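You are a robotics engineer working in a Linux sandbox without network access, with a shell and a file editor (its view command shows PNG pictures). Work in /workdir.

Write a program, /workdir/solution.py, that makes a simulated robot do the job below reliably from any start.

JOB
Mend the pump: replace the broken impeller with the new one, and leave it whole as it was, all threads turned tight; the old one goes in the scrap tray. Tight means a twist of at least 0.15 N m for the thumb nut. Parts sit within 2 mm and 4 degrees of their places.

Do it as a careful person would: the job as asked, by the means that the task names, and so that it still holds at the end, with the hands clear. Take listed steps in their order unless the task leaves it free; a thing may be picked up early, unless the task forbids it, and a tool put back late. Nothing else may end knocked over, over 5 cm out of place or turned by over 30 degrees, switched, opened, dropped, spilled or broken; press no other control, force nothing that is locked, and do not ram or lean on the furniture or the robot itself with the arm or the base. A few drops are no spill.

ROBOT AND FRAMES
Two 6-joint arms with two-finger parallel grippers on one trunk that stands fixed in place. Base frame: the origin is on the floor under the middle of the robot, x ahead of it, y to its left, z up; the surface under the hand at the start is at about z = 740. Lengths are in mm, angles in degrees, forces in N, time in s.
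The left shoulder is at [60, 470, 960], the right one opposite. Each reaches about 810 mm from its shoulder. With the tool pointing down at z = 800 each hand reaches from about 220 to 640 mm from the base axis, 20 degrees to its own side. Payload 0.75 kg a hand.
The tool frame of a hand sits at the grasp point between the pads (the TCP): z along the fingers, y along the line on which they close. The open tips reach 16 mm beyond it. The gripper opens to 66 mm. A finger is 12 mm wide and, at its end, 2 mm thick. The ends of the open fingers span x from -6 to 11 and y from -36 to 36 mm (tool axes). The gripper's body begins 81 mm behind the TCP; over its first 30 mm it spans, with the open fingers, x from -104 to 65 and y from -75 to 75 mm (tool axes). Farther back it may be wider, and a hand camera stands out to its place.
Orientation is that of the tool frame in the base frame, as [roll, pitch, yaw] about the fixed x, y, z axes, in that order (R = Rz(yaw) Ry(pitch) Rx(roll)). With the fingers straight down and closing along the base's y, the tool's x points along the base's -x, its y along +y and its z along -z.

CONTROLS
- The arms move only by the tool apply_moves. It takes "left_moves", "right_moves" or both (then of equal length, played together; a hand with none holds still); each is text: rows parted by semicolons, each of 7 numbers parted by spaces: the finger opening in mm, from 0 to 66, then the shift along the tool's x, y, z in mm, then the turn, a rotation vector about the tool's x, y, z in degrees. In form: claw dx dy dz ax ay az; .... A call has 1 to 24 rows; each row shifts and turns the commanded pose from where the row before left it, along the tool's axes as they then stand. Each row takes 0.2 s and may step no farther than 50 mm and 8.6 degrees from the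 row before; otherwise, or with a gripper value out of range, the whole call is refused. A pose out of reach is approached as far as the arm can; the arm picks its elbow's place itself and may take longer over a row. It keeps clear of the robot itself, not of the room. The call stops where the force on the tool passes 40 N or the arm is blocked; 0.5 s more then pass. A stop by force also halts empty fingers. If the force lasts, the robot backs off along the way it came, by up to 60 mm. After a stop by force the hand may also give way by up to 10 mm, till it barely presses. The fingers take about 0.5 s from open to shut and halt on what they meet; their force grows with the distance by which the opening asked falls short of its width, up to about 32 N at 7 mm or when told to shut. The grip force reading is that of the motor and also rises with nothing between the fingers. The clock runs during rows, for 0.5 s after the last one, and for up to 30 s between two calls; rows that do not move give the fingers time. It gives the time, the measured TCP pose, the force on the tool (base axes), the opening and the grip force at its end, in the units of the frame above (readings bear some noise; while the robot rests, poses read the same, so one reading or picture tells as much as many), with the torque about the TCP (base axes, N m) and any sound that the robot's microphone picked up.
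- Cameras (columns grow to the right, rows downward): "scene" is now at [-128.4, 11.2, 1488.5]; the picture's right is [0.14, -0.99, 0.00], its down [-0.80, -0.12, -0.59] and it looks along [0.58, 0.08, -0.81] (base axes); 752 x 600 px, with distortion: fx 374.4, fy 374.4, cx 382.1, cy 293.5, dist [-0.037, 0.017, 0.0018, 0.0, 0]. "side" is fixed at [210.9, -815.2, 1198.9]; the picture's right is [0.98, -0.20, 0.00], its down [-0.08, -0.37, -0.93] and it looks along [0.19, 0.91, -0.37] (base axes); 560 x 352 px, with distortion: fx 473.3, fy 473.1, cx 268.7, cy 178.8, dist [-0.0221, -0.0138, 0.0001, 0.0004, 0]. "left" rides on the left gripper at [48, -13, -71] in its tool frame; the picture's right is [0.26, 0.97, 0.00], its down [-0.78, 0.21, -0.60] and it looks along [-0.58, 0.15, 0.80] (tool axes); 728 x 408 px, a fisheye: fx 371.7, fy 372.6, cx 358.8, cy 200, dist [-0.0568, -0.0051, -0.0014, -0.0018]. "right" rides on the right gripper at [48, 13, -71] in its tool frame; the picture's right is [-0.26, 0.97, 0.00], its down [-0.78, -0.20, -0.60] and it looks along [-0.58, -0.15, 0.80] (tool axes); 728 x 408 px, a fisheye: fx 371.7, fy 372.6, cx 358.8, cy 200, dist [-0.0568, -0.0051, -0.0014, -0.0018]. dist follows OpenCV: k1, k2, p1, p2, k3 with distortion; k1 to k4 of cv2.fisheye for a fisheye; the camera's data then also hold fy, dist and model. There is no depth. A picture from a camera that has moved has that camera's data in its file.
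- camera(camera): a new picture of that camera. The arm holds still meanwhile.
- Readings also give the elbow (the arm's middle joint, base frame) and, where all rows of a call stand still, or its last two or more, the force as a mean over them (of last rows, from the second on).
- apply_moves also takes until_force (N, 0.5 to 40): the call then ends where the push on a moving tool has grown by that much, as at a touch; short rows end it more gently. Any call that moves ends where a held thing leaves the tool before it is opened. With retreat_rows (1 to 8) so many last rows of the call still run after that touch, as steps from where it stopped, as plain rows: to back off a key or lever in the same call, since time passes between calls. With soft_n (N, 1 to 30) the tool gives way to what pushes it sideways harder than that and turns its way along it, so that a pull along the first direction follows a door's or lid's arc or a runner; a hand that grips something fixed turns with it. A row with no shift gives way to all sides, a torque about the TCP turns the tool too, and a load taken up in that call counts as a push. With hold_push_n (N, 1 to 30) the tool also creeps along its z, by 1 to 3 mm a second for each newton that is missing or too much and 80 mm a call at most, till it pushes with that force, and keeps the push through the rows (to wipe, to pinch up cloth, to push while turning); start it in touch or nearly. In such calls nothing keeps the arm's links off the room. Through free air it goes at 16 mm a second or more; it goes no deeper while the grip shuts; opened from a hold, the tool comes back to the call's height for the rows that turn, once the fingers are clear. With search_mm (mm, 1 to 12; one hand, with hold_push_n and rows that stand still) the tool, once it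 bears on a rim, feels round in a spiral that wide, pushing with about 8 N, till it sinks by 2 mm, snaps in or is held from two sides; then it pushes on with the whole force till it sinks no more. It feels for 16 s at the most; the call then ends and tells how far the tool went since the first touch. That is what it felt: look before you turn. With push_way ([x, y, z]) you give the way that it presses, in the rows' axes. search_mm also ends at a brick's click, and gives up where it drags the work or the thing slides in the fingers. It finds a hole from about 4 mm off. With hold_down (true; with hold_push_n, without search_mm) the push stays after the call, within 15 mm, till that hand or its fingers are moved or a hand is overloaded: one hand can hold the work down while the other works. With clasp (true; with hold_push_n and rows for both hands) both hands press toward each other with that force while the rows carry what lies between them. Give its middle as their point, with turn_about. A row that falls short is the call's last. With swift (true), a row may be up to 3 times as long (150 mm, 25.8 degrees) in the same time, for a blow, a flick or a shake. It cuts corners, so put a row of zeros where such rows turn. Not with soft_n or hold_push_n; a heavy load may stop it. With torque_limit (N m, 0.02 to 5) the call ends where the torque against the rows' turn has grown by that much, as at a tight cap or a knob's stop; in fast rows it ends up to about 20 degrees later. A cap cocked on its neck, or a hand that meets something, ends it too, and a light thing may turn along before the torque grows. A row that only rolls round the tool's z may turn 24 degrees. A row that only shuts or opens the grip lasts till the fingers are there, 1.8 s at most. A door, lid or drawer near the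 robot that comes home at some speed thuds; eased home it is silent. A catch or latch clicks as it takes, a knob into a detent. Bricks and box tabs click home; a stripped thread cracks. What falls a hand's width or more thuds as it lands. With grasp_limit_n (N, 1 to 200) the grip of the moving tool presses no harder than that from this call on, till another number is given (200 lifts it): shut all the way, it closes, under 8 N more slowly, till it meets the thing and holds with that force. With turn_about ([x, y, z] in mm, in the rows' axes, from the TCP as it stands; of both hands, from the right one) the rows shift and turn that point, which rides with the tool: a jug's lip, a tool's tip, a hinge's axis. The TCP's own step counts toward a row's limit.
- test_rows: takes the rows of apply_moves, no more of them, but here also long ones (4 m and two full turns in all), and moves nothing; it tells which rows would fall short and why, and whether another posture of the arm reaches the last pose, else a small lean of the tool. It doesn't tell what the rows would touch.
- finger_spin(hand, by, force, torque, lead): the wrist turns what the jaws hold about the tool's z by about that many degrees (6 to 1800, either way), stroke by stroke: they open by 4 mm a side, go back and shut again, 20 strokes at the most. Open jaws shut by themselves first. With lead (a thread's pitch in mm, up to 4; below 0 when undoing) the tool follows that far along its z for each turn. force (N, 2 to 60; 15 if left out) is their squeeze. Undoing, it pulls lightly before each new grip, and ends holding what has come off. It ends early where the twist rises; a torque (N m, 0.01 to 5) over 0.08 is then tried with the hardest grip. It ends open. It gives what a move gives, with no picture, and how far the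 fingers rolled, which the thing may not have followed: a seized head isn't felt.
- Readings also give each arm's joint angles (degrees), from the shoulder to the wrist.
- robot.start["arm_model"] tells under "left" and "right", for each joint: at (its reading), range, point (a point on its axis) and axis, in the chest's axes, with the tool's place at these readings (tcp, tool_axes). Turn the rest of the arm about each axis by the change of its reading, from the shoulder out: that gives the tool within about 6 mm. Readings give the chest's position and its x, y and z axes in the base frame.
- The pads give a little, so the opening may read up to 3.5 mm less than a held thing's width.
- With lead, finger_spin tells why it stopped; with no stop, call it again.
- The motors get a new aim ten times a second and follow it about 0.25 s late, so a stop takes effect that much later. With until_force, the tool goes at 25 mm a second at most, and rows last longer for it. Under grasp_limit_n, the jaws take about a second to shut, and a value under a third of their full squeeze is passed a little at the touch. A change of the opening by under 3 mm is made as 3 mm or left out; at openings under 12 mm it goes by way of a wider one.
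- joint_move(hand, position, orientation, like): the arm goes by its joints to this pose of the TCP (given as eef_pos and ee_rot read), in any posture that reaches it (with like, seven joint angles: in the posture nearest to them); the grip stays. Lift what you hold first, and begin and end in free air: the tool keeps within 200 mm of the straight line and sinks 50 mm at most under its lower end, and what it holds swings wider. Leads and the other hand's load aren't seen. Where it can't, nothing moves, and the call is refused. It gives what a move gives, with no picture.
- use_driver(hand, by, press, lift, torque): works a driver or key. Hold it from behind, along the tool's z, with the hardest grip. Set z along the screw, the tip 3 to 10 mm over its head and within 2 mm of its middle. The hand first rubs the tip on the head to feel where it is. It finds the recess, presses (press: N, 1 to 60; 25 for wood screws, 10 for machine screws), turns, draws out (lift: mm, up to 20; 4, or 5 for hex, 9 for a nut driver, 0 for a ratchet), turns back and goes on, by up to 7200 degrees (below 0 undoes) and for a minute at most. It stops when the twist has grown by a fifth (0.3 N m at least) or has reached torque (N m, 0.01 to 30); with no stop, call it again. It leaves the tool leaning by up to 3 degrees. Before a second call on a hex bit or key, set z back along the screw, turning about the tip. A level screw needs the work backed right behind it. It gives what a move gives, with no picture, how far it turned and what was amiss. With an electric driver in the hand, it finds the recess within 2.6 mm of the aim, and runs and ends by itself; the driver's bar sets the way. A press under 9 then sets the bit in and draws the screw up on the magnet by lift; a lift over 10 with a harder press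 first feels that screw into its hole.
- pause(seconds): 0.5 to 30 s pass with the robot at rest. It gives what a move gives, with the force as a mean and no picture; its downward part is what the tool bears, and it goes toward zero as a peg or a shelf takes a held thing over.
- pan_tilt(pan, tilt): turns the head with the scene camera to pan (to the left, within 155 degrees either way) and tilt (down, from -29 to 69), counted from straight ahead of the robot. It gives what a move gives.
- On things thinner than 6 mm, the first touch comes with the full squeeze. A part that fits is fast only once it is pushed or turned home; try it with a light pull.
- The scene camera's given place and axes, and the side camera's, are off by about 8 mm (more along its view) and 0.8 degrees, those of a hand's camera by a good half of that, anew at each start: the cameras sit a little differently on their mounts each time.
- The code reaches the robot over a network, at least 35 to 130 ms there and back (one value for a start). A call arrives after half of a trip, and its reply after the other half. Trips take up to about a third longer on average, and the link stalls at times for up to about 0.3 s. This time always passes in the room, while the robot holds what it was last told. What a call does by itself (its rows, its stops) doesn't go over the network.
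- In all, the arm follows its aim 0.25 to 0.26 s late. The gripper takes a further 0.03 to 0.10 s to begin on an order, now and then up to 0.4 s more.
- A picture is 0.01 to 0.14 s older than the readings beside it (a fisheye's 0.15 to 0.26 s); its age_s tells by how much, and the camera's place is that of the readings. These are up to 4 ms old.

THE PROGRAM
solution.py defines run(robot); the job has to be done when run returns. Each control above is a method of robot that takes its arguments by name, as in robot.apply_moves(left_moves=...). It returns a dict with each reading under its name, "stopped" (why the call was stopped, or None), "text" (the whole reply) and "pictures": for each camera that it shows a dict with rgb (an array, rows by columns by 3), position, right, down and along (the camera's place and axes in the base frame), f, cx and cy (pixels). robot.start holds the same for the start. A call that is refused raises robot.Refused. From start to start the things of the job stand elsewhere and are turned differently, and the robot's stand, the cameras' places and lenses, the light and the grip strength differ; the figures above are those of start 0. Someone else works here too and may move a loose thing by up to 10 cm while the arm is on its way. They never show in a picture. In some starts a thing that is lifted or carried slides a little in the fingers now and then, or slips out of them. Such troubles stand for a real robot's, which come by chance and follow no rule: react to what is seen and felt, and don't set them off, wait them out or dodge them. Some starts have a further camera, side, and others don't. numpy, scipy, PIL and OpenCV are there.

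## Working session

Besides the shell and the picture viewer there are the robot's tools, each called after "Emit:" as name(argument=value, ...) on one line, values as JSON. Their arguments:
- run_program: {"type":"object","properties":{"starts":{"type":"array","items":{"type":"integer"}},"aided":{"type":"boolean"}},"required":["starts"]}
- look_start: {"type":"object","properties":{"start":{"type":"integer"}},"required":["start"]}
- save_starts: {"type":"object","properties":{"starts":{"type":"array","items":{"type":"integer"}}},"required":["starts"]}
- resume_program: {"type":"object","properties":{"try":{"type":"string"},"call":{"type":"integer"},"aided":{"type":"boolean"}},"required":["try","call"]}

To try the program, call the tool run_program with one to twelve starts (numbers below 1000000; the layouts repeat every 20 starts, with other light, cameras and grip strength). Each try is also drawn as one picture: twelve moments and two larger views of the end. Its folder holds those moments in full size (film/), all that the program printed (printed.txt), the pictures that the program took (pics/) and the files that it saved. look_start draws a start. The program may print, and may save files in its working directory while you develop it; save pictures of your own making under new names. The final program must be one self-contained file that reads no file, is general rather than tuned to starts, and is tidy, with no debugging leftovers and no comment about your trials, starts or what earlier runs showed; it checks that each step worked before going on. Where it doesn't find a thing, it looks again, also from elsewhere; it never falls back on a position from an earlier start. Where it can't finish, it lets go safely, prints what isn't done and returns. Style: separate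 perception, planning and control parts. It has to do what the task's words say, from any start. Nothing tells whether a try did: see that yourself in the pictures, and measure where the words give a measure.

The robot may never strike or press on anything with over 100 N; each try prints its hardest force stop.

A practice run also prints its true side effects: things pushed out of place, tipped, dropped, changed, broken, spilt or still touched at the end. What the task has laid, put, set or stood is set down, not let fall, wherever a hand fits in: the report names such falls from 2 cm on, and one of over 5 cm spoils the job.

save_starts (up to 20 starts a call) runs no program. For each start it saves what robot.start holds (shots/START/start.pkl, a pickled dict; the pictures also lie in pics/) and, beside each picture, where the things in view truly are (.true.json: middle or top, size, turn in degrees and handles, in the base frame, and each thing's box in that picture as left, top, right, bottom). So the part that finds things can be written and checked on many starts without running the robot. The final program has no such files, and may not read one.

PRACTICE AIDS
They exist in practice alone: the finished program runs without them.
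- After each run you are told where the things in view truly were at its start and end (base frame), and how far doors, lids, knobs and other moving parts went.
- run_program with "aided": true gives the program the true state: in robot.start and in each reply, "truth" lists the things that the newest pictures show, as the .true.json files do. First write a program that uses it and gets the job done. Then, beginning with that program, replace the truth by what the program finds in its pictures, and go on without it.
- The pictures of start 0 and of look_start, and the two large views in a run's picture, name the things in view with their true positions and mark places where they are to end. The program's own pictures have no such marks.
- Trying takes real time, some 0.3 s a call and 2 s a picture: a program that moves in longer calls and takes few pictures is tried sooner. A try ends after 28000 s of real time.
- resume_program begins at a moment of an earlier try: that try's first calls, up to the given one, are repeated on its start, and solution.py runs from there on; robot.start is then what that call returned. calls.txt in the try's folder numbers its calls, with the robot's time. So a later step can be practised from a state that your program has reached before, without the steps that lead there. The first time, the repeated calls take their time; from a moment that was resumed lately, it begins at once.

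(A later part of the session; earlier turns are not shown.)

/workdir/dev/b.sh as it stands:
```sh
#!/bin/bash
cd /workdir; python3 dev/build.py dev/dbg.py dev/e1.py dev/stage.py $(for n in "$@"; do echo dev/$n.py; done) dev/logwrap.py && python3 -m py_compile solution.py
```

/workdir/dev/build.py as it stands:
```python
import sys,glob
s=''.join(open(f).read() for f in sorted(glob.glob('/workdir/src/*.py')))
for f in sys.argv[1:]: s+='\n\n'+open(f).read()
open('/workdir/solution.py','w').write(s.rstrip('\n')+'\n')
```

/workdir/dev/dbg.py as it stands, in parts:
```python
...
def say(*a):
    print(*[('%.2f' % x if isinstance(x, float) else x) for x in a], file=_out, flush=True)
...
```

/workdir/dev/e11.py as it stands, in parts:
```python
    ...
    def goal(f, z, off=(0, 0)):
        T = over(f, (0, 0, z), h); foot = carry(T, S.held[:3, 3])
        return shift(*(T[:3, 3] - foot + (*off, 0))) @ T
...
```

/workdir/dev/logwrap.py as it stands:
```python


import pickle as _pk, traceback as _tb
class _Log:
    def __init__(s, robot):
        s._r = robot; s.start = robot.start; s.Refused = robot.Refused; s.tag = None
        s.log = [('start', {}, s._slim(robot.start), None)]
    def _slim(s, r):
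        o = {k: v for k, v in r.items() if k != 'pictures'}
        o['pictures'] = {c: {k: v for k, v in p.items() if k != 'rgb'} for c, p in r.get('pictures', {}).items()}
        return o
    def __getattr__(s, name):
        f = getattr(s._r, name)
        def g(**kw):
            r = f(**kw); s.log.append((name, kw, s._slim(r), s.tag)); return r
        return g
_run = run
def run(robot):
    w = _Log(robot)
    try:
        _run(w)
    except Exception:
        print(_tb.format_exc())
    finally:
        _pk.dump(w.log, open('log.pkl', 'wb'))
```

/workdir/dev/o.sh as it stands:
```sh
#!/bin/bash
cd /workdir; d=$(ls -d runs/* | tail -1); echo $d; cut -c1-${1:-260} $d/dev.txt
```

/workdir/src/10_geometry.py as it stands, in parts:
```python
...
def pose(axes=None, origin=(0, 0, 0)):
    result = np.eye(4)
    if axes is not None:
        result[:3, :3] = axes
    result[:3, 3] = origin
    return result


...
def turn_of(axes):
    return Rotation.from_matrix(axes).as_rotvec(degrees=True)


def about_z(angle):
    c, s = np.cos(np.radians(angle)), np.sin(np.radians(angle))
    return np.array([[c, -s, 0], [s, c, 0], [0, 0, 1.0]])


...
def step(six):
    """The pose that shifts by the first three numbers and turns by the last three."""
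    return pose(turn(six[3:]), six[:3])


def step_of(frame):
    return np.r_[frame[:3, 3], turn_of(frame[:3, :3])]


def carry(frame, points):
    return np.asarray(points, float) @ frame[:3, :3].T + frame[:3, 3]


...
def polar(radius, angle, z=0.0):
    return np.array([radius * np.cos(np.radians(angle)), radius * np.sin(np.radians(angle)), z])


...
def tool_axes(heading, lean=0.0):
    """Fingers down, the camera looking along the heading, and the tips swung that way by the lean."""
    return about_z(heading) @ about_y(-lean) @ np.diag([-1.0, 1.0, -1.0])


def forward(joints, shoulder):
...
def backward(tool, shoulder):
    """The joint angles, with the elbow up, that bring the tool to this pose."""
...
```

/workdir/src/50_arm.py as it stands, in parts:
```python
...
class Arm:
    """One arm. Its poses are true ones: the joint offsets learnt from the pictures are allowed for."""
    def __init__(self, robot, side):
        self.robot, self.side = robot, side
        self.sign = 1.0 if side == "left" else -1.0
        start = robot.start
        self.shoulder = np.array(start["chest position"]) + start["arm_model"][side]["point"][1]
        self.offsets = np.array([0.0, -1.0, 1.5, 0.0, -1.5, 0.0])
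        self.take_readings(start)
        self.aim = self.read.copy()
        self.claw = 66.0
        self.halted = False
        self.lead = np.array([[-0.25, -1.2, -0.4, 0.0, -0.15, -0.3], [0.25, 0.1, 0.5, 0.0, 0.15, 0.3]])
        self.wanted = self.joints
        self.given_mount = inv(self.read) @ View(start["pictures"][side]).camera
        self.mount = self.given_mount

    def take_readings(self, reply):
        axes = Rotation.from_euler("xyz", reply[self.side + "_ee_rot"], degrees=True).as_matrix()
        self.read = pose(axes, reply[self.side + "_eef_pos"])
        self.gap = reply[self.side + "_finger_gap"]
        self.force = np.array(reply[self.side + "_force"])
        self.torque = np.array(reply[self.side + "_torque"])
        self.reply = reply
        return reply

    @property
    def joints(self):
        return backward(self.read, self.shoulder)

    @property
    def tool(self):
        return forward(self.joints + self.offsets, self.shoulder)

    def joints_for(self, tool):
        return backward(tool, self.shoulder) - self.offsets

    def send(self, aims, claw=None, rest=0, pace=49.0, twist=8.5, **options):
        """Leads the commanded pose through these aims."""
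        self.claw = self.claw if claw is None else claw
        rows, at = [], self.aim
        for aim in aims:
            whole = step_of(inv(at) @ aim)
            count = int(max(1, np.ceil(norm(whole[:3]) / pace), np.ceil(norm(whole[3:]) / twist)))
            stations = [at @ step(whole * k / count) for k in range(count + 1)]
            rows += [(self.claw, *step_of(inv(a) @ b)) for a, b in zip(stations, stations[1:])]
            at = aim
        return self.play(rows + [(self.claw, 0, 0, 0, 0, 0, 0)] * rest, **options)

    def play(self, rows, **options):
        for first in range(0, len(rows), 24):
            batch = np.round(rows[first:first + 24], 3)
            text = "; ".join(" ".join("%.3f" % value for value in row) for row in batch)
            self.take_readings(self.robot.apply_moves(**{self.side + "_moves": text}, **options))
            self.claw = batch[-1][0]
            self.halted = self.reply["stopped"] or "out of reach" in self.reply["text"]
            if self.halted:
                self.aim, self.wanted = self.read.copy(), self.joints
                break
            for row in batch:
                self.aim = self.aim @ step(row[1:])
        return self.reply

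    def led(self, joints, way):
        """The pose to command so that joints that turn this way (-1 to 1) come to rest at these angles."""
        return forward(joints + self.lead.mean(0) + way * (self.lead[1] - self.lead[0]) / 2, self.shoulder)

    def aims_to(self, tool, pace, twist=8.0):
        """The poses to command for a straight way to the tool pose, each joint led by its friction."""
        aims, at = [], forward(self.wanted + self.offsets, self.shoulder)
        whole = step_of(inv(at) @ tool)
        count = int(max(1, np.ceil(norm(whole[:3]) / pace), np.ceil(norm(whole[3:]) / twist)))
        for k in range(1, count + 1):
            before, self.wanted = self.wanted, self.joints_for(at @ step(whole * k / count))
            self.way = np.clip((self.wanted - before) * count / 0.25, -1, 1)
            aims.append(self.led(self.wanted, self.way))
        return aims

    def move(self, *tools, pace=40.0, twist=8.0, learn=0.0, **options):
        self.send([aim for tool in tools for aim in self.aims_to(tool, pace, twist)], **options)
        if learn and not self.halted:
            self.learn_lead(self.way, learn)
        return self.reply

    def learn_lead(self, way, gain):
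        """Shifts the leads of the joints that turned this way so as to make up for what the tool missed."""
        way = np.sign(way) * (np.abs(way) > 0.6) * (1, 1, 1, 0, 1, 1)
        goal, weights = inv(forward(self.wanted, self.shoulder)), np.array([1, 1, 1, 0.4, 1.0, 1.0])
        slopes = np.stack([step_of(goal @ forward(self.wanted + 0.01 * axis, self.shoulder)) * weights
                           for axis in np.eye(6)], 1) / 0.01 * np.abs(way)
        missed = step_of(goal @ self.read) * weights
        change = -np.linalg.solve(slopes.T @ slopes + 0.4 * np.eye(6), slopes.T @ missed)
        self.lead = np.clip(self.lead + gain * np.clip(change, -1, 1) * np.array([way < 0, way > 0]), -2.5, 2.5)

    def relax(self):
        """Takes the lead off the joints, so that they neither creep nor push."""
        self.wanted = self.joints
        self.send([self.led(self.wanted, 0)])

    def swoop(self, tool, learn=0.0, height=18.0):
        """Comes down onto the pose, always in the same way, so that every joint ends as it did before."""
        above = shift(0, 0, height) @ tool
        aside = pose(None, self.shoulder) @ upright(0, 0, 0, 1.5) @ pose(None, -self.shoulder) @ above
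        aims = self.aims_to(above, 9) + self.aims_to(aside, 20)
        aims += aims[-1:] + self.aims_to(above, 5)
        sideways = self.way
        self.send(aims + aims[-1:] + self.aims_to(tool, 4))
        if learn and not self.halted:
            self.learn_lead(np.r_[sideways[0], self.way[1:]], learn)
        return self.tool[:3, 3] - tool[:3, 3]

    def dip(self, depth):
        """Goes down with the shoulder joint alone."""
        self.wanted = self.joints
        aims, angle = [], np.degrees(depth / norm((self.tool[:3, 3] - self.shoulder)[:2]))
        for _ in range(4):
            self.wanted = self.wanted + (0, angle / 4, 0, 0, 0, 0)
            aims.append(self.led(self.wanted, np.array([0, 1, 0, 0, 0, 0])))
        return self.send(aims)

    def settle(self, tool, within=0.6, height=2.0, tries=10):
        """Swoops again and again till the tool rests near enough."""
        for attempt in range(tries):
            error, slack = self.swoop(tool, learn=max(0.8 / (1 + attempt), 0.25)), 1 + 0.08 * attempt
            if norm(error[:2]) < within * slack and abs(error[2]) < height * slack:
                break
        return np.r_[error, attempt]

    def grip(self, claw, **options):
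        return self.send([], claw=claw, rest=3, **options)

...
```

```bash
cd /workdir && cat runs/024*/dev.txt
```

```text
right 500 first [-0.3  3.5  0.1] [-0.1  1.4 -1.2] [-0.2 -1.1  0.4] mean [ 0.13 -0.28 -0.09] sd [0.59 0.54 0.38] lead [-0.5 -1.2 -0.4  0.  -0.3 -0.3] [ 0.2 -0.   0.6  0.   0.2  0.3]
   dips [ 0.5  2.  -6.2] [ 0.7  1.6 -6. ] [ 0.2  2.6 -7.3] [ 0.3  2.  -8.3] [ 0.   1.8 -6.3]
right 560 first [ 0.3 -0.9 -1.5] [ 1.5 -0.4  0.8] [-0.4  0.4 -1.4] mean [ 0.26  0.16 -0.36] sd [0.8  0.76 1.33] lead [-0.5 -1.2 -0.4  0.  -0.5 -0.3] [ 0.2 -0.6  1.3  0.   0.2  0.3]
   dips [ 1.2  1.1 -4.5] [ 0.7  1.7 -4.3] [-0.1  1.8 -6.1] [ 0.6  1.4 -3.7] [ 0.5  1.6 -4.1]
right 578 first [ 0.8 -0.   1.4] [1.1 0.3 0.3] [ 0.2 -0.2 -3.8] mean [-0.46 -0.13 -3.91] sd [0.52 0.59 1.51] lead [-0.4 -1.2 -0.4  0.  -0.6 -0.3] [ 0.2 -1.7  1.7  0.   0.2  0.3]
   dips [0.5 1.2 0.8] [0.8 1.2 1.3] [1.  0.7 1.6] [0.9 1.2 4. ] [0.9 1.  5.1]
right 610 first [-0.7 -0.1  0.1] [-1.  -0.6 -0.9] [0.3 0.8 0.6] mean [-0.13 -0.03  0.03] sd [0.69 0.59 1.53] lead [-0.4 -1.2 -0.4  0.  -0.9 -0.3] [ 0.2 -1.6  1.7  0.   0.2  0.3]
   dips [0.1 1.1 2.5] [0.6 0.7 3.7] [0.  1.3 2.6] [0.6 1.1 3.7] [1.3 0.8 5.8]
right 646 first [-0.3  2.5  1.8] [ 0.2 -0.9  4. ] [ 0.8 -1.9  3.3] mean [0.66 0.22 1.09] sd [0.49 0.86 2.79] lead [-0.6 -1.2 -0.4  0.  -0.9 -0.3] [ 0.2 -1.2  1.8  0.   0.2  0.3]
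   dips [ 0.9  0.9 -2.7] [ 0.3  1.4 -2.6] [1.1 1.  0.3] [1.1 0.8 0.3] [ 2.2 -0.   1.5]
left 540 first [-1.8 -3.4 -4.2] [-0.5 -0.6 -2.5] [-0.4 -0.9  0.7] mean [ 0.01 -0.05 -0.14] sd [0.78 0.45 0.6 ] lead [ 0.1 -1.2 -0.4  0.   0.  -0.3] [ 0.2 -0.2  0.1  0.   0.2  0.3]
   dips [ 1.  -3.8 -5.6] [ 1.1 -3.8 -6.4] [ 0.7 -4.8 -8. ] [ 0.5 -4.4 -7. ] [-0.1 -4.3 -7.1]
right 500 first [0.4 0.7 1.9] [-0.5  0.8  0.8] [ 0.9 -0.8 -0.3] mean [ 0.06 -0.07 -0.19] sd [0.72 0.48 0.58] lead [-0.3 -1.2 -0.4  0.  -0.1 -0.3] [0.2 0.3 0.5 0.  0.2 0.3]
   dips [-0.4  1.1 -7.4] [ 0.8  1.2 -8.1] [ 0.7  1.3 -6.3] [ 0.6  1.4 -5.6] [ 0.9  1.1 -7. ]
right 560 first [ 0.7 -0.1 -0.8] [-1.1  0.5 -1.4] [-0.  -0.9  1. ] mean [ 0.06 -0.06 -0.1 ] sd [0.62 0.51 1.31] lead [-0.3 -1.2 -0.4  0.  -0.2 -0.3] [0.2 0.  0.8 0.  0.2 0.3]
   dips [-0.7  1.2 -6.1] [-0.3  1.8 -6.8] [-0.4  1.3 -7.6] [-0.1  2.2 -6.5] [-0.   1.  -4.6]
right 578 first [ 0.7 -0.3  0.8] [-0.6 -0.4 -0.5] [-0.1 -0.9 -0.4] mean [-0.05 -0.11 -0.77] sd [0.61 0.32 1.34] lead [-0.2 -1.2 -0.4  0.  -0.4 -0.3] [ 0.2 -0.3  1.   0.   0.2  0.3]
   dips [-0.4  2.3 -6.8] [-0.7  2.1 -6.1] [-1.2  2.3 -5.1] [ 0.   2.3 -4.9] [ 0.2  1.4 -5.6]
right 610 first [-1.1 -0.3  2.1] [0.2 0.4 0.9] [-0.2 -1.5  0.7] mean [-0.34  0.18  0.12] sd [0.53 0.51 0.51] lead [-0.2 -1.2 -0.4  0.  -0.6 -0.3] [0.2 0.2 0.6 0.  0.2 0.3]
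   dips [-0.6  2.4 -6.8] [-0.4  2.1 -5.6] [-0.4  2.  -5.9] [-2.2  2.3 -9.9] [-0.4  2.3 -7.6]
right 646 first [ 0.1  0.5 -1. ] [ 0.5 -0.6  1. ] [-1.  -0.2  0.6] mean [ 0.01  0.44 -0.28] sd [0.71 0.59 0.71] lead [-0.3 -1.2 -0.4  0.  -0.5 -0.3] [0.2 0.1 0.6 0.  0.2 0.3]
   dips [-1.   1.4 -9.3] [-1.7  1.5 -9.3] [-1.2  2.4 -8.8] [-0.3  2.3 -7.6] [ 0.   2.6 -8.2]
left 540 first [-0.9 -2.6 -1.2] [-0.6  0.6 -1.3] [-0.5  0.5  0.6] mean [ 0.13 -0.14 -0.27] sd [0.62 0.59 0.95] lead [-0.1 -1.2 -0.4  0.  -0.2 -0.3] [ 0.2 -0.   0.4  0.   0.2  0.3]
   dips [-0.7 -3.6 -7.3] [ 0.2 -3.6 -5.2] [-0.3 -3.6 -7.3] [ 0.4 -3.7 -5.4] [-0.7 -3.8 -8.1]
```

```bash
cd /workdir && python3 - <<'EOF'
s=open('src/50_arm.py').read()
a=s.index('    def led('); b=s.index('    def grip(')
s=s[:a]+'''    @property
    def command(self):
        return backward(self.aim, self.shoulder)

    def steer(self, commands, **options):
        return self.send([forward(command, self.shoulder) for command in commands], **options)

    def led(self, joints, way):
        """What to command so that joints that turn this way (-1 to 1) come to rest at these angles."""
        return joints + self.lead.mean(0) + way * (self.lead[1] - self.lead[0]) / 2

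    def move(self, *tools, pace=40.0, twist=8.0, learn=False, **options):
        """Goes straight from pose to pose, leading each joint by its friction."""
        commands = []
        for tool in tools:
            at, begin = forward(self.wanted + self.offsets, self.shoulder), self.wanted
            whole = step_of(inv(at) @ tool)
            count = int(max(1, np.ceil(norm(whole[:3]) / pace), np.ceil(norm(whole[3:]) / twist)))
            for k in range(1, count + 1):
                before, self.wanted = self.wanted, self.joints_for(at @ step(whole * k / count))
                swing = (self.wanted - before) * count
                commands.append(self.led(self.wanted, np.clip(swing / 0.25, -1, 1)))
        self.steer(commands, **options)
        if learn and not self.halted:
            self.learn_lead(np.sign(swing) * (np.abs(swing) > 1.0) * (np.abs(self.wanted - begin) > 1.0), 0.3)
        return self.reply

    def learn_lead(self, way, gain):
        """Learns from where the joints have come to rest; way tells which of them turned, and whither."""
        trail = self.command - self.joints
        if self.joints[2] < 30:
            trail[[1, 2, 4]] = self.led(0.0, way)[[1, 2, 4]]
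        self.lead += gain * (trail - self.lead) * np.array([way < 0, way > 0])
        self.lead += gain * (trail - np.clip(trail, *self.lead)) * (way == 0)
        self.lead = self.lead.mean(0) + np.outer((-0.5, 0.5), np.clip(self.lead[1] - self.lead[0], 0.2, 2.0))

    def relax(self):
        """Takes the lead off the joints, so that they neither creep nor push."""
        self.wanted = self.joints
        self.steer([self.led(self.wanted, 0)])

    def miss(self, tool, point):
        """The turns of base, shoulder, wrist pitch and roll that would bring a point of the hand to its goal."""
        def error(joints):
            at = forward(joints + self.offsets, self.shoulder)
            return np.r_[carry(at, point) - carry(tool, point), turn_of(at[:3, :3] @ tool[:3, :3].T)[2]]

        turns, free = np.zeros(6), [0, 1, 4, 5]
        for _ in range(2):
            here = error(self.joints + turns)
            slopes = np.stack([error(self.joints + turns + 0.01 * np.eye(6)[k]) - here for k in free], 1) / 0.01
            turns[free] -= np.linalg.solve(slopes, here)
        return turns, np.r_[norm(slopes[:2, 0]), 0, 0, 0, norm(slopes[:2, 2]), 0]

    def line_up(self, tool, point=(0, 0, 0), within=0.8, yaw=2.0, height=14.0):
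        """Stops above the pose so that the shoulder joint alone can bring the point down onto its goal.

        The joints stick and slip, so each one that is off takes a fresh run-up till it happens to rest right.
        """
        rise = np.degrees(height / norm((tool[:3, 3] - self.shoulder)[:2]))
        raised = self.joints_for(tool) - (0, rise, 0, 0, 0, 0)
        run_up = np.array([1.8, -1.0, -1.5, 0.0, 2.5, 3.0])
        self.move(forward(raised + self.offsets + run_up * (0, 1, 1, 0, 1, 0), self.shoulder), pace=15)
        command, again = self.led(raised, -np.sign(run_up)), np.ones(6, bool)
        for attempt in range(12):
            self.steer([command + run_up * again * share for share in (0.5, 1, 1, 0.8, 0.6, 0.4, 0.2, 0)])
            if self.halted:
                break
            if attempt == 0:
                self.learn_lead(-np.sign(run_up), 0.4)
            turns, levers = self.miss(tool, point)
            slack = 1 + 0.06 * attempt
            again = np.abs(turns) * (levers / within + (0, 0, 0, 0, 0, 1 / yaw)) > slack
            if not again.any():
                break
            command += again * turns * np.clip(np.abs(turns) / 0.4, 0.4, 0.85)
        self.wanted = self.joints
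        return attempt

    def lower(self, depth):
        """Goes down with the shoulder joint alone."""
        command, wanted = self.command, self.joints
        wanted[1] += np.degrees(depth / norm((self.tool[:3, 3] - self.shoulder)[:2]))
        turns = np.array([0, self.led(wanted, 1)[1] - command[1], 0, 0, 0, 0])
        self.wanted, count = wanted, int(depth / 3) + 2
        return self.steer([command + turns * (k + 1) / count for k in range(count)])

    def settle(self, tool, point=(0, 0, 0), **options):
        attempt = self.line_up(tool, point, **options)
        self.lower(carry(self.tool, point)[2] - carry(tool, point)[2])
        self.lead[1, 1] += 0.5 * np.clip(self.wanted[1] - self.joints[1], -0.5, 0.5)
        return np.r_[carry(self.tool, point) - carry(tool, point), attempt]

'''+s[b:]
s=s.replace("[[-0.25, -1.2, -0.4, 0.0, -0.15, -0.3], [0.25, 0.1, 0.5, 0.0, 0.15, 0.3]]","[[-0.25, -1.2, -0.4, -0.2, -0.15, -0.3], [0.25, 0.1, 0.5, 0.2, 0.15, 0.3]]")
s=s.replace("commands.append(self.led(self.wanted, np.clip(swing / 0.25, -1, 1)))","commands.append(self.led(self.wanted, np.clip(swing / (0.25, 0.25, 0.25, 2, 0.25, 1), -1, 1)))")
open('src/50_arm.py','w').write(s)
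EOF
cat > dev/e12.py <<'EOF'
def run(robot):
    for side in ('right', 'left'):
        A = Arm(robot, side); A.offsets[:] = 0; az = -A.sign * 5
        def at(r, z, lean=0): return pose(tool_axes(az, lean), A.shoulder * (1, 1, 0) + polar(r, az, z))
        A.move(at(400, 1000), learn=True); A.move(at(500, 900), learn=True)
        for r, lean in ((500, 0), (560, 0), (578, 0), (610, 12), (646, 23)) if side == 'right' else ((540, 0),):
            T = at(r, 865, lean); A.move(at(r, 885, lean), learn=True); rel = lambda G: about_z(-az) @ (A.tool[:3, 3] - G[:3, 3])
            E, D, N = [], [], []
            for k in range(6):
                N.append(int(A.settle(T, within=.4, yaw=.35)[3])); E.append(np.r_[rel(T), turn_of(A.tool[:3, :3] @ T[:3, :3].T)[2]])
                A.lower(7); d = rel(T); D.append((d[0] + d[2] * (865 - 960) / r, d[1], d[2] - E[-1][2]))
            say(side, r, N, *np.round(E, 1), 'lead', *A.lead.round(1))
            say('   dips', *np.round(D, 1))
EOF
dev/b.sh e12
```

```text
(no output)
```

Emit:
run_program(starts=[7,11], aided=true)

```text
start 7: the program ran to its end; ended at 584 s after 318 calls; force stops 0; side effects: none; picture: runs/025_start7/film.png
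truly, at the start (base frame, mm): pump motor middle [425.0, -45.0, 784.0], turned -80.0 degrees; pump cover middle [437.0, -45.0, 835.0], turned -80.0 degrees; new impeller middle [485.0, 201.0, 757.0], turned -54.0 degrees; thumb nut middle [476.0, -36.0, 831.0], turned -80.0 degrees; thumb nut middle [395.0, -2.0, 831.0], turned -80.0 degrees; thumb nut middle [411.0, -95.0, 831.0], turned -80.0 degrees; scrap tray top [383.0, -234.0, 744.0], turned 106.0 degrees; scrap tray middle [383.0, -234.0, 755.0], turned -74.0 degrees; brown plug middle [436.0, -468.0, 770.0], turned -90.0 degrees; blue plug middle [474.0, -468.0, 770.0], turned -90.0 degrees; green plug middle [398.0, -468.0, 770.0], turned -90.0 degrees; brown parts board middle [450.0, 190.0, 749.0], turned -90.0 degrees; black plug middle [360.0, -468.0, 770.0], turned -90.0 degrees; pump leaflet middle [754.0, -135.0, 873.0], turned -86.0 degrees
truly, at the end (base frame, mm): pump motor middle [425.0, -45.0, 784.0], turned -80.0 degrees; pump cover middle [437.0, -45.0, 835.0], turned -80.0 degrees; new impeller middle [485.0, 201.0, 757.0], turned -54.0 degrees; thumb nut middle [476.0, -36.0, 831.0], turned -80.0 degrees; thumb nut middle [395.0, -2.0, 831.0], turned -80.0 degrees; thumb nut middle [411.0, -95.0, 831.0], turned -80.0 degrees; scrap tray top [383.0, -234.0, 744.0], turned 106.0 degrees; folded work shorts middle [462.0, 487.0, 764.0], turned -89.0 degrees; folded work shorts middle [452.0, 482.0, 748.0], turned -91.0 degrees; blue plug middle [474.0, -468.0, 770.0], turned -90.0 degrees; blue work shorts middle [764.0, 236.0, 774.0], its own corners (two of the hem, then the upper outer ends) [[718.0, 247.0, 741.0], [727.0, 117.0, 741.0], [831.0, 118.0, 745.0], [857.0, 266.0, 742.0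]], the middle of its top edge [784.0, 161.0, 741.0], 18% lying open; brown plug middle [436.0, -468.0, 770.0], turned -90.0 degrees; pump leaflet middle [754.0, -135.0, 873.0], turned -86.0 degrees; brown parts board middle [450.0, 190.0, 749.0], turned -90.0 degrees; green plug middle [398.0, -468.0, 770.0], turned -90.0 degrees; black plug middle [360.0, -468.0, 770.0], turned -90.0 degrees

start 11: the program ran to its end; ended at 663 s after 348 calls; force stops 0; side effects: none; picture: runs/025_start11/film.png
truly, at the start (base frame, mm): pump motor middle [550.0, -130.0, 784.0], turned -41.0 degrees; pump cover middle [560.0, -122.0, 835.0], turned -41.0 degrees; new impeller middle [494.0, 127.0, 757.0], turned 122.0 degrees; thumb nut middle [584.0, -91.0, 831.0], turned -41.0 degrees; thumb nut middle [500.0, -116.0, 831.0], turned -41.0 degrees; thumb nut middle [572.0, -177.0, 831.0], turned -41.0 degrees; scrap tray top [543.0, -339.0, 744.0], turned 66.0 degrees; brown parts board middle [450.0, 90.0, 749.0], turned -90.0 degrees; scrap tray middle [543.0, -339.0, 755.0], turned -114.0 degrees; black plug middle [360.0, -568.0, 770.0], turned -90.0 degrees; green plug middle [398.0, -568.0, 770.0], turned -90.0 degrees
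truly, at the end (base frame, mm): pump motor middle [550.0, -130.0, 784.0], turned -41.0 degrees; pump cover middle [560.0, -122.0, 835.0], turned -41.0 degrees; new impeller middle [494.0, 127.0, 757.0], turned 122.0 degrees; thumb nut middle [584.0, -91.0, 831.0], turned -41.0 degrees; thumb nut middle [500.0, -116.0, 831.0], turned -41.0 degrees; thumb nut middle [572.0, -177.0, 831.0], turned -41.0 degrees; scrap tray top [543.0, -339.0, 744.0], turned 66.0 degrees; folded work shorts middle [462.0, 387.0, 764.0], turned -89.0 degrees; folded work shorts middle [453.0, 382.0, 748.0], turned -91.0 degrees; pump leaflet middle [769.0, -244.0, 873.0], turned -90.0 degrees; scrap tray middle [543.0, -339.0, 755.0], turned -114.0 degrees; blue plug middle [474.0, -568.0, 770.0], turned -90.0 degrees; brown plug middle [436.0, -568.0, 770.0], turned -90.0 degrees; green plug middle [398.0, -568.0, 770.0], turned -90.0 degrees; blue work shorts middle [764.0, 136.0, 774.0], its own corners (two of the hem, then the upper outer ends) [[718.0, 146.0, 741.0], [727.0, 17.0, 741.0], [831.0, 18.0, 745.0], [857.0, 166.0, 742.0]], the middle of its top edge [784.0, 60.0, 741.0], 18% lying open; black plug middle [360.0, -568.0, 770.0], turned -90.0 degrees
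```

```bash
cd /workdir && cat runs/025*/dev.txt runs/025*/printed.txt
```

```text
right 500 [11, 10, 3, 6, 3, 3] [-1.7 -1.3 -2.1  0.1] [ 2.1 -0.7  4.5  0. ] [ 2.  -0.6  3.2  0.1] [ 1.8 -0.6  3.  -0.3] [ 2.5 -0.6  1.9  0.2] [ 2.3 -0.3  3.1  0.2] lead [-0.4 -1.1 -0.7 -0.7  0.1 -0.2] [ 0.2  1.  -0.5 -0.3  0.3  0.3]
   dips [ 0.5 -1.3 -4.1] [ 0.4 -0.9 -6. ] [ 1.1 -0.8 -6.7] [ 1.4 -0.8 -6. ] [ 0.7 -0.5 -7.5] [ 0.5 -0.5 -8.2]
right 560 [8, 7, 10, 7, 8, 6] [ 0.3 -0.5 -1.6  0. ] [ 0.5 -0.5  0.9  0. ] [ 0.2 -0.7  1.2  0.3] [ 1.7 -0.2  6.7  0. ] [-0.  -0.5  4.1 -0.2] [-0.9 -0.7  2.9  0.3] lead [-0.1  0.4 -3.6 -0.9  1.9 -0.3] [ 0.2  2.5 -3.4 -0.5  2.1  0.3]
   dips [-0.7 -0.8 -3.8] [-0.6 -0.8  0. ] [ 0.3 -1.4 -0.2] [ 0.  -0.1 -1.9] [ 1.2 -0.6  0.2] [ 0.6 -0.9 -1.1]
right 578 [5, 4, 3, 3, 3, 3] [ 1.6 -0.8  2.4  0.2] [ 1.8 -0.4  7.1  0.2] [ 1.4 -0.3  5.3 -0.2] [ 0.7 -0.   6.1  0.3] [-0.  -0.4  1.7  0. ] [ 0.9 -0.1  2.1  0.3] lead [ 0.1  3.  -8.7 -1.1  4.5 -0.3] [ 0.3  5.1 -8.5 -0.7  4.7  0.3]
   dips [-0.4 -1.5 -1.9] [ 1.8 -1.1 -3.5] [-0.4 -0.6 -2.4] [ 1.3 -0.3 -3.7] [-1.3 -0.7 -0.6] [ 1.4  0.3 -1.3]
right 610 [0, 3, 7, 10, 5, 8] [-3.4 -0.4 -7.   0.4] [ 0.4 -0.5  0.2 -0.3] [-0.4 -0.5 -2.9  0.1] [ 1.5 -0.2  0.   0.4] [ 0.4 -1.1  1.3  0.3] [-1.1  0.  -1.   0.4] lead [ 0.2  3.1 -8.7 -1.2  4.3 -0. ] [ 0.4  4.6 -8.4 -0.8  4.7  0.3]
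   dips [-2.1 -0.5 -8.6] [-1.3 -0.8 -7.9] [-0.1 -0.8 -8.5] [ -0.7  -0.4 -11. ] [-0.7 -0.3 -6.2] [-0.  -0.8 -3.1]
right 646 [3, 3, 5, 4, 2, 5] [ 0.5 -0.6  1.1  0.3] [-0.2 -0.6 -4.8  0.2] [-0.2 -1.  -0.2 -0.2] [-0.7 -0.5 -2.3  0.3] [ 1.4 -0.2  1.   0.3] [ 1.4 -0.4 -1.  -0.4] lead [ 0.1  3.1 -9.7 -1.4  4.9 -0.2] [ 0.4  4.7 -9.5 -1.   5.1  0.4]
   dips [-1.4 -0.5 -8.7] [-0.1 -0.1 -9.5] [-1.9 -1.5 -7.9] [-0.2 -0.5 -8.8] [ 0.6 -0.5 -9.7] [ 1.4 -0.7 -7.2]
left 540 [2, 7, 8, 4, 5, 10] [1.8 0.1 0.5 0.3] [1.6 0.4 4.1 0.2] [ 1.2 -0.3  4.8 -0.1] [ 0.6 -0.2  1.   0.3] [ 2.1 -0.3  4.9  0.1] [0.5 0.3 0.3 0.2] lead [-0.3 -1.  -1.3  0.9  0.5 -0.5] [-0.1  1.  -1.1  1.3  0.7 -0.1]
   dips [ 0.4 -0.2 -7.9] [ 0.4  0.4 -3.3] [-0.5 -0.2 -3.8] [ 0.6 -0.2 -4.5] [ 0.1 -0.4 -6.7] [-2.1  0.4 -4.1]
right 500 [4, 5, 4, 7, 6, 4] [ 0.3 -0.5 -1.   0.1] [ 0.7 -0.   1.2  0. ] [ 0.3 -0.2  0.7  0.3] [-0.6 -0.3  0.   0. ] [ 1.1 -0.4  0.5 -0.1] [-0.2 -0.4 -0.4  0.1] lead [-0.6 -1.1 -0.6 -0.4 -0.2 -0.6] [ 0.3  0.5  0.2 -0.   0.2  0.3]
   dips [ 1.9 -0.8 -5.2] [-0.3 -0.2 -7.4] [ 1.1 -0.2 -4.9] [-0.6 -0.2 -6.3] [ 1.6 -0.5 -5. ] [ 0.9 -0.6 -5.1]
right 560 [3, 9, 5, 2, 1, 3] [-0.4 -0.4  1.9  0.1] [ 1.7 -0.4  3.1  0.1] [ 1.5 -0.2  3.4  0.1] [-0.9 -0.1 -1.1  0.1] [ 0.9 -0.4  3.8  0.1] [ 0.5 -0.2  1.7  0.2] lead [-0.9 -0.9 -0.9 -0.2  0.1 -1.1] [ 0.3  1.3 -0.7  0.2  0.3  0.3]
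   dips [-0.9 -0.5 -8.1] [ 1.5 -0.3 -4.2] [-0.2 -0.4 -5.9] [ 0.  -0.1 -4.4] [-1.5 -0.5 -7.9] [ 0.5 -0.1 -3.5]
right 578 [4, 1, 6, 5, 3, 7] [-0.5 -0.2 -0.7  0.1] [-2.   0.2  2.4  0.4] [ 0.6 -0.5  1.5  0.2] [ 0.3 -0.2  0.2  0.1] [ 0.2 -0.6  0.5 -0.4] [-1.2 -0.2 -3.4 -0. ] lead [-1.  -0.2 -1.9 -0.   0.7 -1.3] [ 0.3  1.7 -1.7  0.4  0.9  0.3]
   dips [ 0.3 -0.2 -5.8] [-0.9 -0.2 -1.9] [ 0.8 -0.8 -3.1] [ 1.  -0.5 -1.3] [-0.8 -0.8 -7.1] [-0.2 -0.3 -0.1]
right 610 [5, 9, 3, 8, 1, 2] [ 1.3  0.   4.8 -0.1] [ 0.7  0.1 -1.3  0.3] [-0.4 -0.3 -1.5  0.2] [-0.9  0.3 -2.   0.1] [ 0.2 -0.2  1.6  0.3] [-0.8 -0.3  1.1 -0.1] lead [-1.3  0.3 -3.8  0.3  1.9 -1.4] [ 0.3  2.5 -3.6  0.7  2.1  0.3]
   dips [-1.1 -0.2 -5.2] [-1.1 -0.1 -6.3] [ 0.1 -0.4 -7. ] [-0.   0.1 -6.1] [-0.5 -0.4 -7.6] [-1.5 -0.5 -6.6]
right 646 [3, 7, 4, 6, 4, 9] [ 0.5 -0.4 -0.5  0.2] [ 0.5 -0.   0.8  0. ] [-1.4 -0.7 -2.6 -0. ] [ 1.4 -0.5  2.2 -0. ] [ 2.5 -0.2  4.5 -0.3] [ 0.8 -0.1 -0.3  0.1] lead [-1.5  0.6 -5.1  0.6  2.7 -1.6] [ 0.3  2.7 -4.9  1.   2.9  0.3]
   dips [ -0.3  -0.  -10. ] [ 0.9 -0.2 -8. ] [-1.4 -0.8 -8.9] [-0.1 -1.  -6.9] [-0.1 -0.5 -9.2] [ 0.3 -0.1 -1.5]
left 540 [7, 3, 5, 2, 0, 7] [ 0.2 -0.1  0.3  0.2] [ 0.6 -0.6  0.5  0.3] [ 1.1 -0.6  0.8 -0.3] [ 1.9 -0.4  0.2 -0.2] [-0.5  0.2  0.2  0.4] [ 1.6 -0.4  3.8  0.1] lead [-0.4 -1.2 -0.8  0.6  0.1 -0.5] [-0.1  0.3 -0.3  1.   0.3  0. ]
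   dips [-0.1 -0.1 -6.5] [ 1.  -0.7 -5.8] [ 0.7 -1.1 -6.9] [ 1.2 -0.7 -8.8] [-3.2  0.1 -8.6] [ 0.2 -1.  -5.7]
```

```bash
cd /workdir && cat > dev/e12.py <<'EOF'
def run(robot):
    A = Arm(robot, 'right'); A.offsets[:] = 0; az = 5
    def at(r, z, lean=0): return pose(tool_axes(az, lean), A.shoulder * (1, 1, 0) + polar(r, az, z))
    A.send([at(400, 1000), at(480, 900)], pace=40, twist=8)
    def probe(tag):
        P = []
        for _ in range(2):
            q = A.command; d = 4 * np.array([1, -1, -1, 1, 1.5, 1])
            A.steer([q + d * s for s in (.5, 1, 1, .66, .33, 0)]); P.append(np.r_[about_z(-az) @ (A.read[:3, 3] - A.aim[:3, 3]), turn_of(inv(A.aim[:3, :3]) @ A.read[:3, :3])])
        say(tag, np.mean(P, 0).round(1))
    probe('base'); probe('base')
    for name, row in (('y .4', (0, .4, 0, 0, 0, 0)), ('x .4', (.4, 0, 0, 0, 0, 0)), ('z -1.5', (0, 0, -1.5, 0, 0, 0)), ('rz .3', (0, 0, 0, 0, 0, .3)), ('ry .3', (0, 0, 0, 0, .3, 0)), ('ry .1', (0, 0, 0, 0, .1, 0))):
        for _ in range(14): A.play([(66, *row)])
        A.play([(66, *(-14 * np.array(row)))]); probe(name)
    for _ in range(8):
        q = A.command; A.steer([q + np.array([1.8, -1.0, -1.5, 0.0, 2.5, 3.0]) * s for s in (0.5, 1, 1, 0.8, 0.6, 0.4, 0.2, 0)])
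    probe('loops')
    for _ in range(8):
        q = A.command; A.steer([q + np.array([0, 0, 0, 0.0, 2.5, 0]) * s for s in (0.5, 1, 1, 0.8, 0.6, 0.4, 0.2, 0)])
    probe('j4 loops')
    for _ in range(8):
        q = A.command; A.steer([q + np.array([1.8, 0, 0, 0.0, 0, 0]) * s for s in (0.5, 1, 1, 0.8, 0.6, 0.4, 0.2, 0)])
    probe('j0 loops')
    for _ in range(8): A.play([(66, 0, 0, 0, 0, 0, 0)] * 3); robot.pause(seconds=1)
    probe('rest')
    for _ in range(3): A.play([(66, 40, 0, 0, 0, 0, 8)] + [(66, 0, 0, 0, 0, 0, -8), (66, -40, 0, 0, 0, 0, 0)])
    probe('order')
EOF
dev/b.sh e12
```

```text
(no output)
```

Emit:
run_program(starts=[11], aided=true)

```text
start 11: the program ran to its end; ended at 204 s after 160 calls; force stops 0; side effects: none; picture: runs/026_start11/film.png
truly, at the start (base frame, mm): pump motor middle [550.0, -130.0, 784.0], turned -41.0 degrees; pump cover middle [560.0, -122.0, 835.0], turned -41.0 degrees; new impeller middle [494.0, 127.0, 757.0], turned 122.0 degrees; thumb nut middle [584.0, -91.0, 831.0], turned -41.0 degrees; thumb nut middle [500.0, -116.0, 831.0], turned -41.0 degrees; thumb nut middle [572.0, -177.0, 831.0], turned -41.0 degrees; scrap tray top [543.0, -339.0, 744.0], turned 66.0 degrees; brown parts board middle [450.0, 90.0, 749.0], turned -90.0 degrees; scrap tray middle [543.0, -339.0, 755.0], turned -114.0 degrees; black plug middle [360.0, -568.0, 770.0], turned -90.0 degrees; green plug middle [398.0, -568.0, 770.0], turned -90.0 degrees
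truly, at the end (base frame, mm): pump motor middle [550.0, -130.0, 784.0], turned -41.0 degrees; pump cover middle [560.0, -122.0, 835.0], turned -41.0 degrees; new impeller middle [494.0, 127.0, 757.0], turned 122.0 degrees; thumb nut middle [584.0, -91.0, 831.0], turned -41.0 degrees; thumb nut middle [500.0, -116.0, 831.0], turned -41.0 degrees; thumb nut middle [572.0, -177.0, 831.0], turned -41.0 degrees; scrap tray top [543.0, -339.0, 744.0], turned 66.0 degrees; scrap tray middle [543.0, -339.0, 755.0], turned -114.0 degrees; blue plug middle [474.0, -568.0, 770.0], turned -90.0 degrees; brown plug middle [436.0, -568.0, 770.0], turned -90.0 degrees; green plug middle [398.0, -568.0, 770.0], turned -90.0 degrees; black plug middle [360.0, -568.0, 770.0], turned -90.0 degrees; pump leaflet middle [769.0, -244.0, 873.0], turned -90.0 degrees; brown parts board middle [450.0, 90.0, 749.0], turned -90.0 degrees
```

```bash
cd /workdir && dev/o.sh
```

```text
runs/026_start11
base [ 1.4  4.5  2.2 -0.9 -0.3  0.1]
base [ 0.9  4.8  4.5 -0.9 -0.2  0.3]
y .4 [ 2.3  4.2  3.3 -1.  -0.3  0.3]
x .4 [ 2.2  4.4  3.8 -0.9 -0.2  0. ]
z -1.5 [ 2.4  3.   3.2 -0.9 -0.2  0.1]
rz .3 [ 2.6  4.   4.1 -1.  -0.3  0. ]
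ry .3 [ 2.5  5.1  4.8 -0.8 -0.2  0.3]
ry .1 [ 2.4  5.1  4.6 -1.  -0.2  0.2]
loops [ 1.2  3.3  3.5 -0.9 -0.3  0.3]
j4 loops [-0.4  3.7  3.9 -0.9 -0.3  0.1]
j0 loops [-1.8  3.4  3.7 -0.8 -0.3  0.3]
rest [-1.   3.7  1.3 -1.  -0.2  0.1]
order [-1.5  3.2  3.7 -0.8 -0.2  0.2]
```

```bash
cd /workdir && cat > dev/e12.py <<'EOF'
def jm(A, T):
    r = A.take_readings(A.robot.joint_move(hand=A.side, position=[float(x) for x in T[:3, 3]], orientation=[float(x) for x in Rotation.from_matrix(T[:3, :3]).as_euler('xyz', degrees=True)], like=A.reply[A.side + '_joint angles'])); A.aim = T; return r
def run(robot):
    A = Arm(robot, 'right'); A.offsets[:] = 0; az = 5; rng = np.random.default_rng(0)
    def at(r, z, lean=0): return pose(tool_axes(az, lean), A.shoulder * (1, 1, 0) + polar(r, az, z))
    A.send([at(400, 1000), at(480, 900)], pace=40, twist=8)
    err = lambda: np.r_[about_z(-az) @ (A.read[:3, 3] - A.aim[:3, 3]), turn_of(inv(A.aim[:3, :3]) @ A.read[:3, :3])]
    d = 3 * np.array([1, -1, -1, 1, 1.5, 1])
    for r in (480, 575):
        q0 = backward(at(r, 880), A.shoulder); E = []; P = []
        for k in range(7):
            q = q0 + rng.normal(0, .1, 6); jm(A, forward(q + d, A.shoulder)); t = A.reply['time']; jm(A, forward(q, A.shoulder)); E.append(A.joints - q); P.append(err())
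        say('jm', r, A.reply['time'] - t, np.mean(E, 0), np.std(E, 0, ddof=1), np.mean(P, 0).round(1), np.std(P, 0, ddof=1))
    say(A.reply['text'][-400:])
    def probe(tag):
        P = []
        for _ in range(2):
            q = A.command; A.steer([q + d * s for s in (.25, .5, .75, 1, 1, .8, .6, .4, .2, 0)]); P.append(err())
        say(tag, np.mean(P, 0).round(1))
    for ang in (0.6, 1.2, 1.8, 2.6, 3.5, 5):
        jm(A, at(480, 880)); probe('sync'); q = A.command
        A.steer([q + (ang * s, 0, 0, 0, 0, 0) for s in (1, 0) * 12]); probe('24 rows of %.1f: predicted %.1f' % (ang, -24 * 480 * np.radians(ang) ** 2 / 2))
EOF
dev/b.sh e12
```

```text
(no output)
```

Emit:
run_program(starts=[11], aided=true)

```text
start 11: the program ran to its end; ended at 130 s after 65 calls; force stops 0; side effects: none; picture: runs/027_start11/film.png
truly, at the start (base frame, mm): pump motor middle [550.0, -130.0, 784.0], turned -41.0 degrees; pump cover middle [560.0, -122.0, 835.0], turned -41.0 degrees; new impeller middle [494.0, 127.0, 757.0], turned 122.0 degrees; thumb nut middle [584.0, -91.0, 831.0], turned -41.0 degrees; thumb nut middle [500.0, -116.0, 831.0], turned -41.0 degrees; thumb nut middle [572.0, -177.0, 831.0], turned -41.0 degrees; scrap tray top [543.0, -339.0, 744.0], turned 66.0 degrees; brown parts board middle [450.0, 90.0, 749.0], turned -90.0 degrees; scrap tray middle [543.0, -339.0, 755.0], turned -114.0 degrees; black plug middle [360.0, -568.0, 770.0], turned -90.0 degrees; green plug middle [398.0, -568.0, 770.0], turned -90.0 degrees
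truly, at the end (base frame, mm): pump motor middle [550.0, -130.0, 784.0], turned -41.0 degrees; pump cover middle [560.0, -122.0, 835.0], turned -41.0 degrees; new impeller middle [494.0, 127.0, 757.0], turned 122.0 degrees; thumb nut middle [584.0, -91.0, 831.0], turned -41.0 degrees; thumb nut middle [500.0, -116.0, 831.0], turned -41.0 degrees; thumb nut middle [572.0, -177.0, 831.0], turned -41.0 degrees; scrap tray top [543.0, -339.0, 744.0], turned 66.0 degrees; scrap tray middle [543.0, -339.0, 755.0], turned -114.0 degrees; blue plug middle [474.0, -568.0, 770.0], turned -90.0 degrees; brown plug middle [436.0, -568.0, 770.0], turned -90.0 degrees; green plug middle [398.0, -568.0, 770.0], turned -90.0 degrees; black plug middle [360.0, -568.0, 770.0], turned -90.0 degrees; pump leaflet middle [769.0, -244.0, 873.0], turned -90.0 degrees; brown parts board middle [450.0, 90.0, 749.0], turned -90.0 degrees
```

```bash
cd /workdir && dev/o.sh; cat runs/027*/printed.txt | head -20
```

```text
runs/027_start11
jm 480 0.90 [ 0.09  0.48 -0.03  0.1   0.33  0.35] [0.07 0.06 0.12 0.12 0.14 0.19] [-1.7  1.1 -3.9 -0.1  0.8  0.3] [0.2  0.27 0.24 0.11 0.08 0.11]
jm 575 0.90 [-0.07  0.54  0.16  0.1   0.18  0.39] [0.07 0.18 0.39 0.12 0.3  0.12] [-2.  -0.3 -6.3 -0.1  0.9  0.5] [0.25 0.35 0.55 0.12 0.11 0.08]
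_pos: [630.2, -421.4, 870.5]
right_ee_rot: [179.8, -1.1, -175.3]
right_force: [-2.8, -0.8, 1.2]
right_torque: [0.12, 0.09, -0.07]
right_finger_gap: 65.9
right_finger_force: 0.1
right_joint angles: [4.8, 53.6, 0.0, 40.1, 0.2, 87.4, 0.0]
right_elbow: [336.0, -447.0, 1089.8]
chest position: [0.0, -0.2, 960.1]
chest axes: [[1.0, 0.0, 0.0], [0.0, 1.0, 0.0], [0.0, 0.0, 1.0]]
head pan, tilt: [-2.7, 34.7]
sync [-2.   2.9 -4.4 -0.1  0.6  0. ]
24 rows of 0.6: predicted -0.6 [-1.9  2.6 -4.3 -0.1  0.6  0.2]
sync [-2.   2.9 -4.1 -0.   0.6 -0.1]
24 rows of 1.2: predicted -2.5 [-1.4  1.3 -4.5 -0.2  0.6 -0.1]
sync [-2.   2.4 -5.2 -0.2  0.7  0.1]
24 rows of 1.8: predicted -5.7 [-1.7  1.7 -4.6 -0.3  0.5  0.1]
sync [-1.7  3.1 -3.6 -0.1  0.6  0. ]
24 rows of 2.6: predicted -11.9 [-2.2  2.4 -4.2 -0.2  0.5  0.1]
sync [-2.3  2.5 -4.6 -0.1  0.6 -0.1]
24 rows of 3.5: predicted -21.5 [-2.2  2.2 -4.  -0.2  0.7 -0.1]
sync [-1.5  2.3 -4.5 -0.2  0.6 -0.1]
24 rows of 5.0: predicted -43.9 [-1.   2.1 -5.  -0.3  0.6  0. ]
```

```bash
cd /workdir
python3 - <<'EOF'
s=open('src/50_arm.py').read()
s=s.replace('''    def led(self''','''    def jump(self, command):
        """Commands these joint angles outright, which also clears the drift that rows leave."""
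        aim = forward(command, self.shoulder)
        self.take_readings(self.robot.joint_move(
            hand=self.side, position=aim[:3, 3].tolist(), like=list(self.reply[self.side + "_joint angles"]),
            orientation=Rotation.from_matrix(aim[:3, :3]).as_euler("xyz", degrees=True).tolist()))
        self.halted = self.reply["stopped"]
        self.aim, self.wanted = self.read.copy() if self.halted else aim, self.joints
        return self.reply

    def led(self''')
s=s.replace("            self.steer([command + run_up * again * share for share in (0.5, 1, 1, 0.8, 0.6, 0.4, 0.2, 0)])\n","            self.jump(command + run_up * again)\n            self.jump(command)\n")
s=s.replace("run_up = np.array([1.8, -1.0, -1.5, 0.0, 2.5, 3.0])","run_up = np.array([2.0, -2.2, -2.0, 0.0, 3.0, 3.0])")
s=s.replace("self.move(forward(raised + self.offsets + run_up * (0, 1, 1, 0, 1, 0), self.shoulder), pace=15)","self.move(forward(raised + self.offsets, self.shoulder), pace=15)")
s=s.replace("        return self.steer([command + turns * (k + 1) / count for k in range(count)])","        if JM: self.jump(command + turns); self.wanted = wanted; return\n        return self.steer([command + turns * (k + 1) / count for k in range(count)])")
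s=s.replace("        if learn and not self.halted:\n            self.learn_lead(np.sign(swing) * (np.abs(swing) > 1.0) * (np.abs(self.wanted - begin) > 1.0), 0.3)\n","")
open('src/50_arm.py','w').write(s)
EOF
cat > dev/e12.py <<'EOF'
def run(robot):
    global JM
    for side in ('right', 'left'):
        A = Arm(robot, side); A.offsets[:] = 0; az = -A.sign * 5
        def at(r, z, lean=0): return pose(tool_axes(az, lean), A.shoulder * (1, 1, 0) + polar(r, az, z))
        A.move(at(400, 1000), learn=True); A.move(at(500, 900), learn=True)
        for r, lean in ((500, 0), (560, 0), (578, 0), (646, 23)) if side == 'right' else ((540, 0),):
          for JM in (1, 0):
            T = at(r, 865, lean); A.move(at(r, 885, lean), learn=True); rel = lambda G: about_z(-az) @ (A.tool[:3, 3] - G[:3, 3])
            E, D, N = [], [], []
            for k in range(4):
                N.append(int(A.settle(T, within=.35, yaw=.3)[3])); E.append(np.r_[rel(T), turn_of(A.tool[:3, :3] @ T[:3, :3].T)[2]])
                A.lower(7); d = rel(T); D.append((d[0] + d[2] * (865 - 960) / r, d[1], d[2] - E[-1][2]))
            say(side, r, JM, N, *np.round(E, 1), 'dips', *np.round(D, 1))
          say('   lead', *A.lead.round(1))
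EOF
dev/b.sh e12
```

```text
(no output)
```

Emit:
run_program(starts=[7], aided=true)

```text
start 7: the program ran to its end; ended at 458 s after 514 calls; force stops 0; side effects: none; picture: runs/028_start7/film.png
truly, at the start (base frame, mm): pump motor middle [425.0, -45.0, 784.0], turned -80.0 degrees; pump cover middle [437.0, -45.0, 835.0], turned -80.0 degrees; new impeller middle [485.0, 201.0, 757.0], turned -54.0 degrees; thumb nut middle [476.0, -36.0, 831.0], turned -80.0 degrees; thumb nut middle [395.0, -2.0, 831.0], turned -80.0 degrees; thumb nut middle [411.0, -95.0, 831.0], turned -80.0 degrees; scrap tray top [383.0, -234.0, 744.0], turned 106.0 degrees; scrap tray middle [383.0, -234.0, 755.0], turned -74.0 degrees; brown plug middle [436.0, -468.0, 770.0], turned -90.0 degrees; blue plug middle [474.0, -468.0, 770.0], turned -90.0 degrees; green plug middle [398.0, -468.0, 770.0], turned -90.0 degrees; brown parts board middle [450.0, 190.0, 749.0], turned -90.0 degrees; black plug middle [360.0, -468.0, 770.0], turned -90.0 degrees; pump leaflet middle [754.0, -135.0, 873.0], turned -86.0 degrees
truly, at the end (base frame, mm): pump motor middle [425.0, -45.0, 784.0], turned -80.0 degrees; pump cover middle [437.0, -45.0, 835.0], turned -80.0 degrees; new impeller middle [485.0, 201.0, 757.0], turned -54.0 degrees; thumb nut middle [476.0, -36.0, 831.0], turned -80.0 degrees; thumb nut middle [395.0, -2.0, 831.0], turned -80.0 degrees; thumb nut middle [411.0, -95.0, 831.0], turned -80.0 degrees; scrap tray top [383.0, -234.0, 744.0], turned 106.0 degrees; folded work shorts middle [462.0, 487.0, 764.0], turned -89.0 degrees; folded work shorts middle [452.0, 482.0, 748.0], turned -91.0 degrees; blue plug middle [474.0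, -468.0, 770.0], turned -90.0 degrees; blue work shorts middle [764.0, 236.0, 774.0], its own corners (two of the hem, then the upper outer ends) [[718.0, 247.0, 741.0], [727.0, 117.0, 741.0], [831.0, 118.0, 745.0], [857.0, 266.0, 742.0]], the middle of its top edge [784.0, 161.0, 741.0], 18% lying open; brown plug middle [436.0, -468.0, 770.0], turned -90.0 degrees; pump leaflet middle [754.0, -135.0, 873.0], turned -86.0 degrees; brown parts board middle [450.0, 190.0, 749.0], turned -90.0 degrees; green plug middle [398.0, -468.0, 770.0], turned -90.0 degrees; black plug middle [360.0, -468.0, 770.0], turned -90.0 degrees
```

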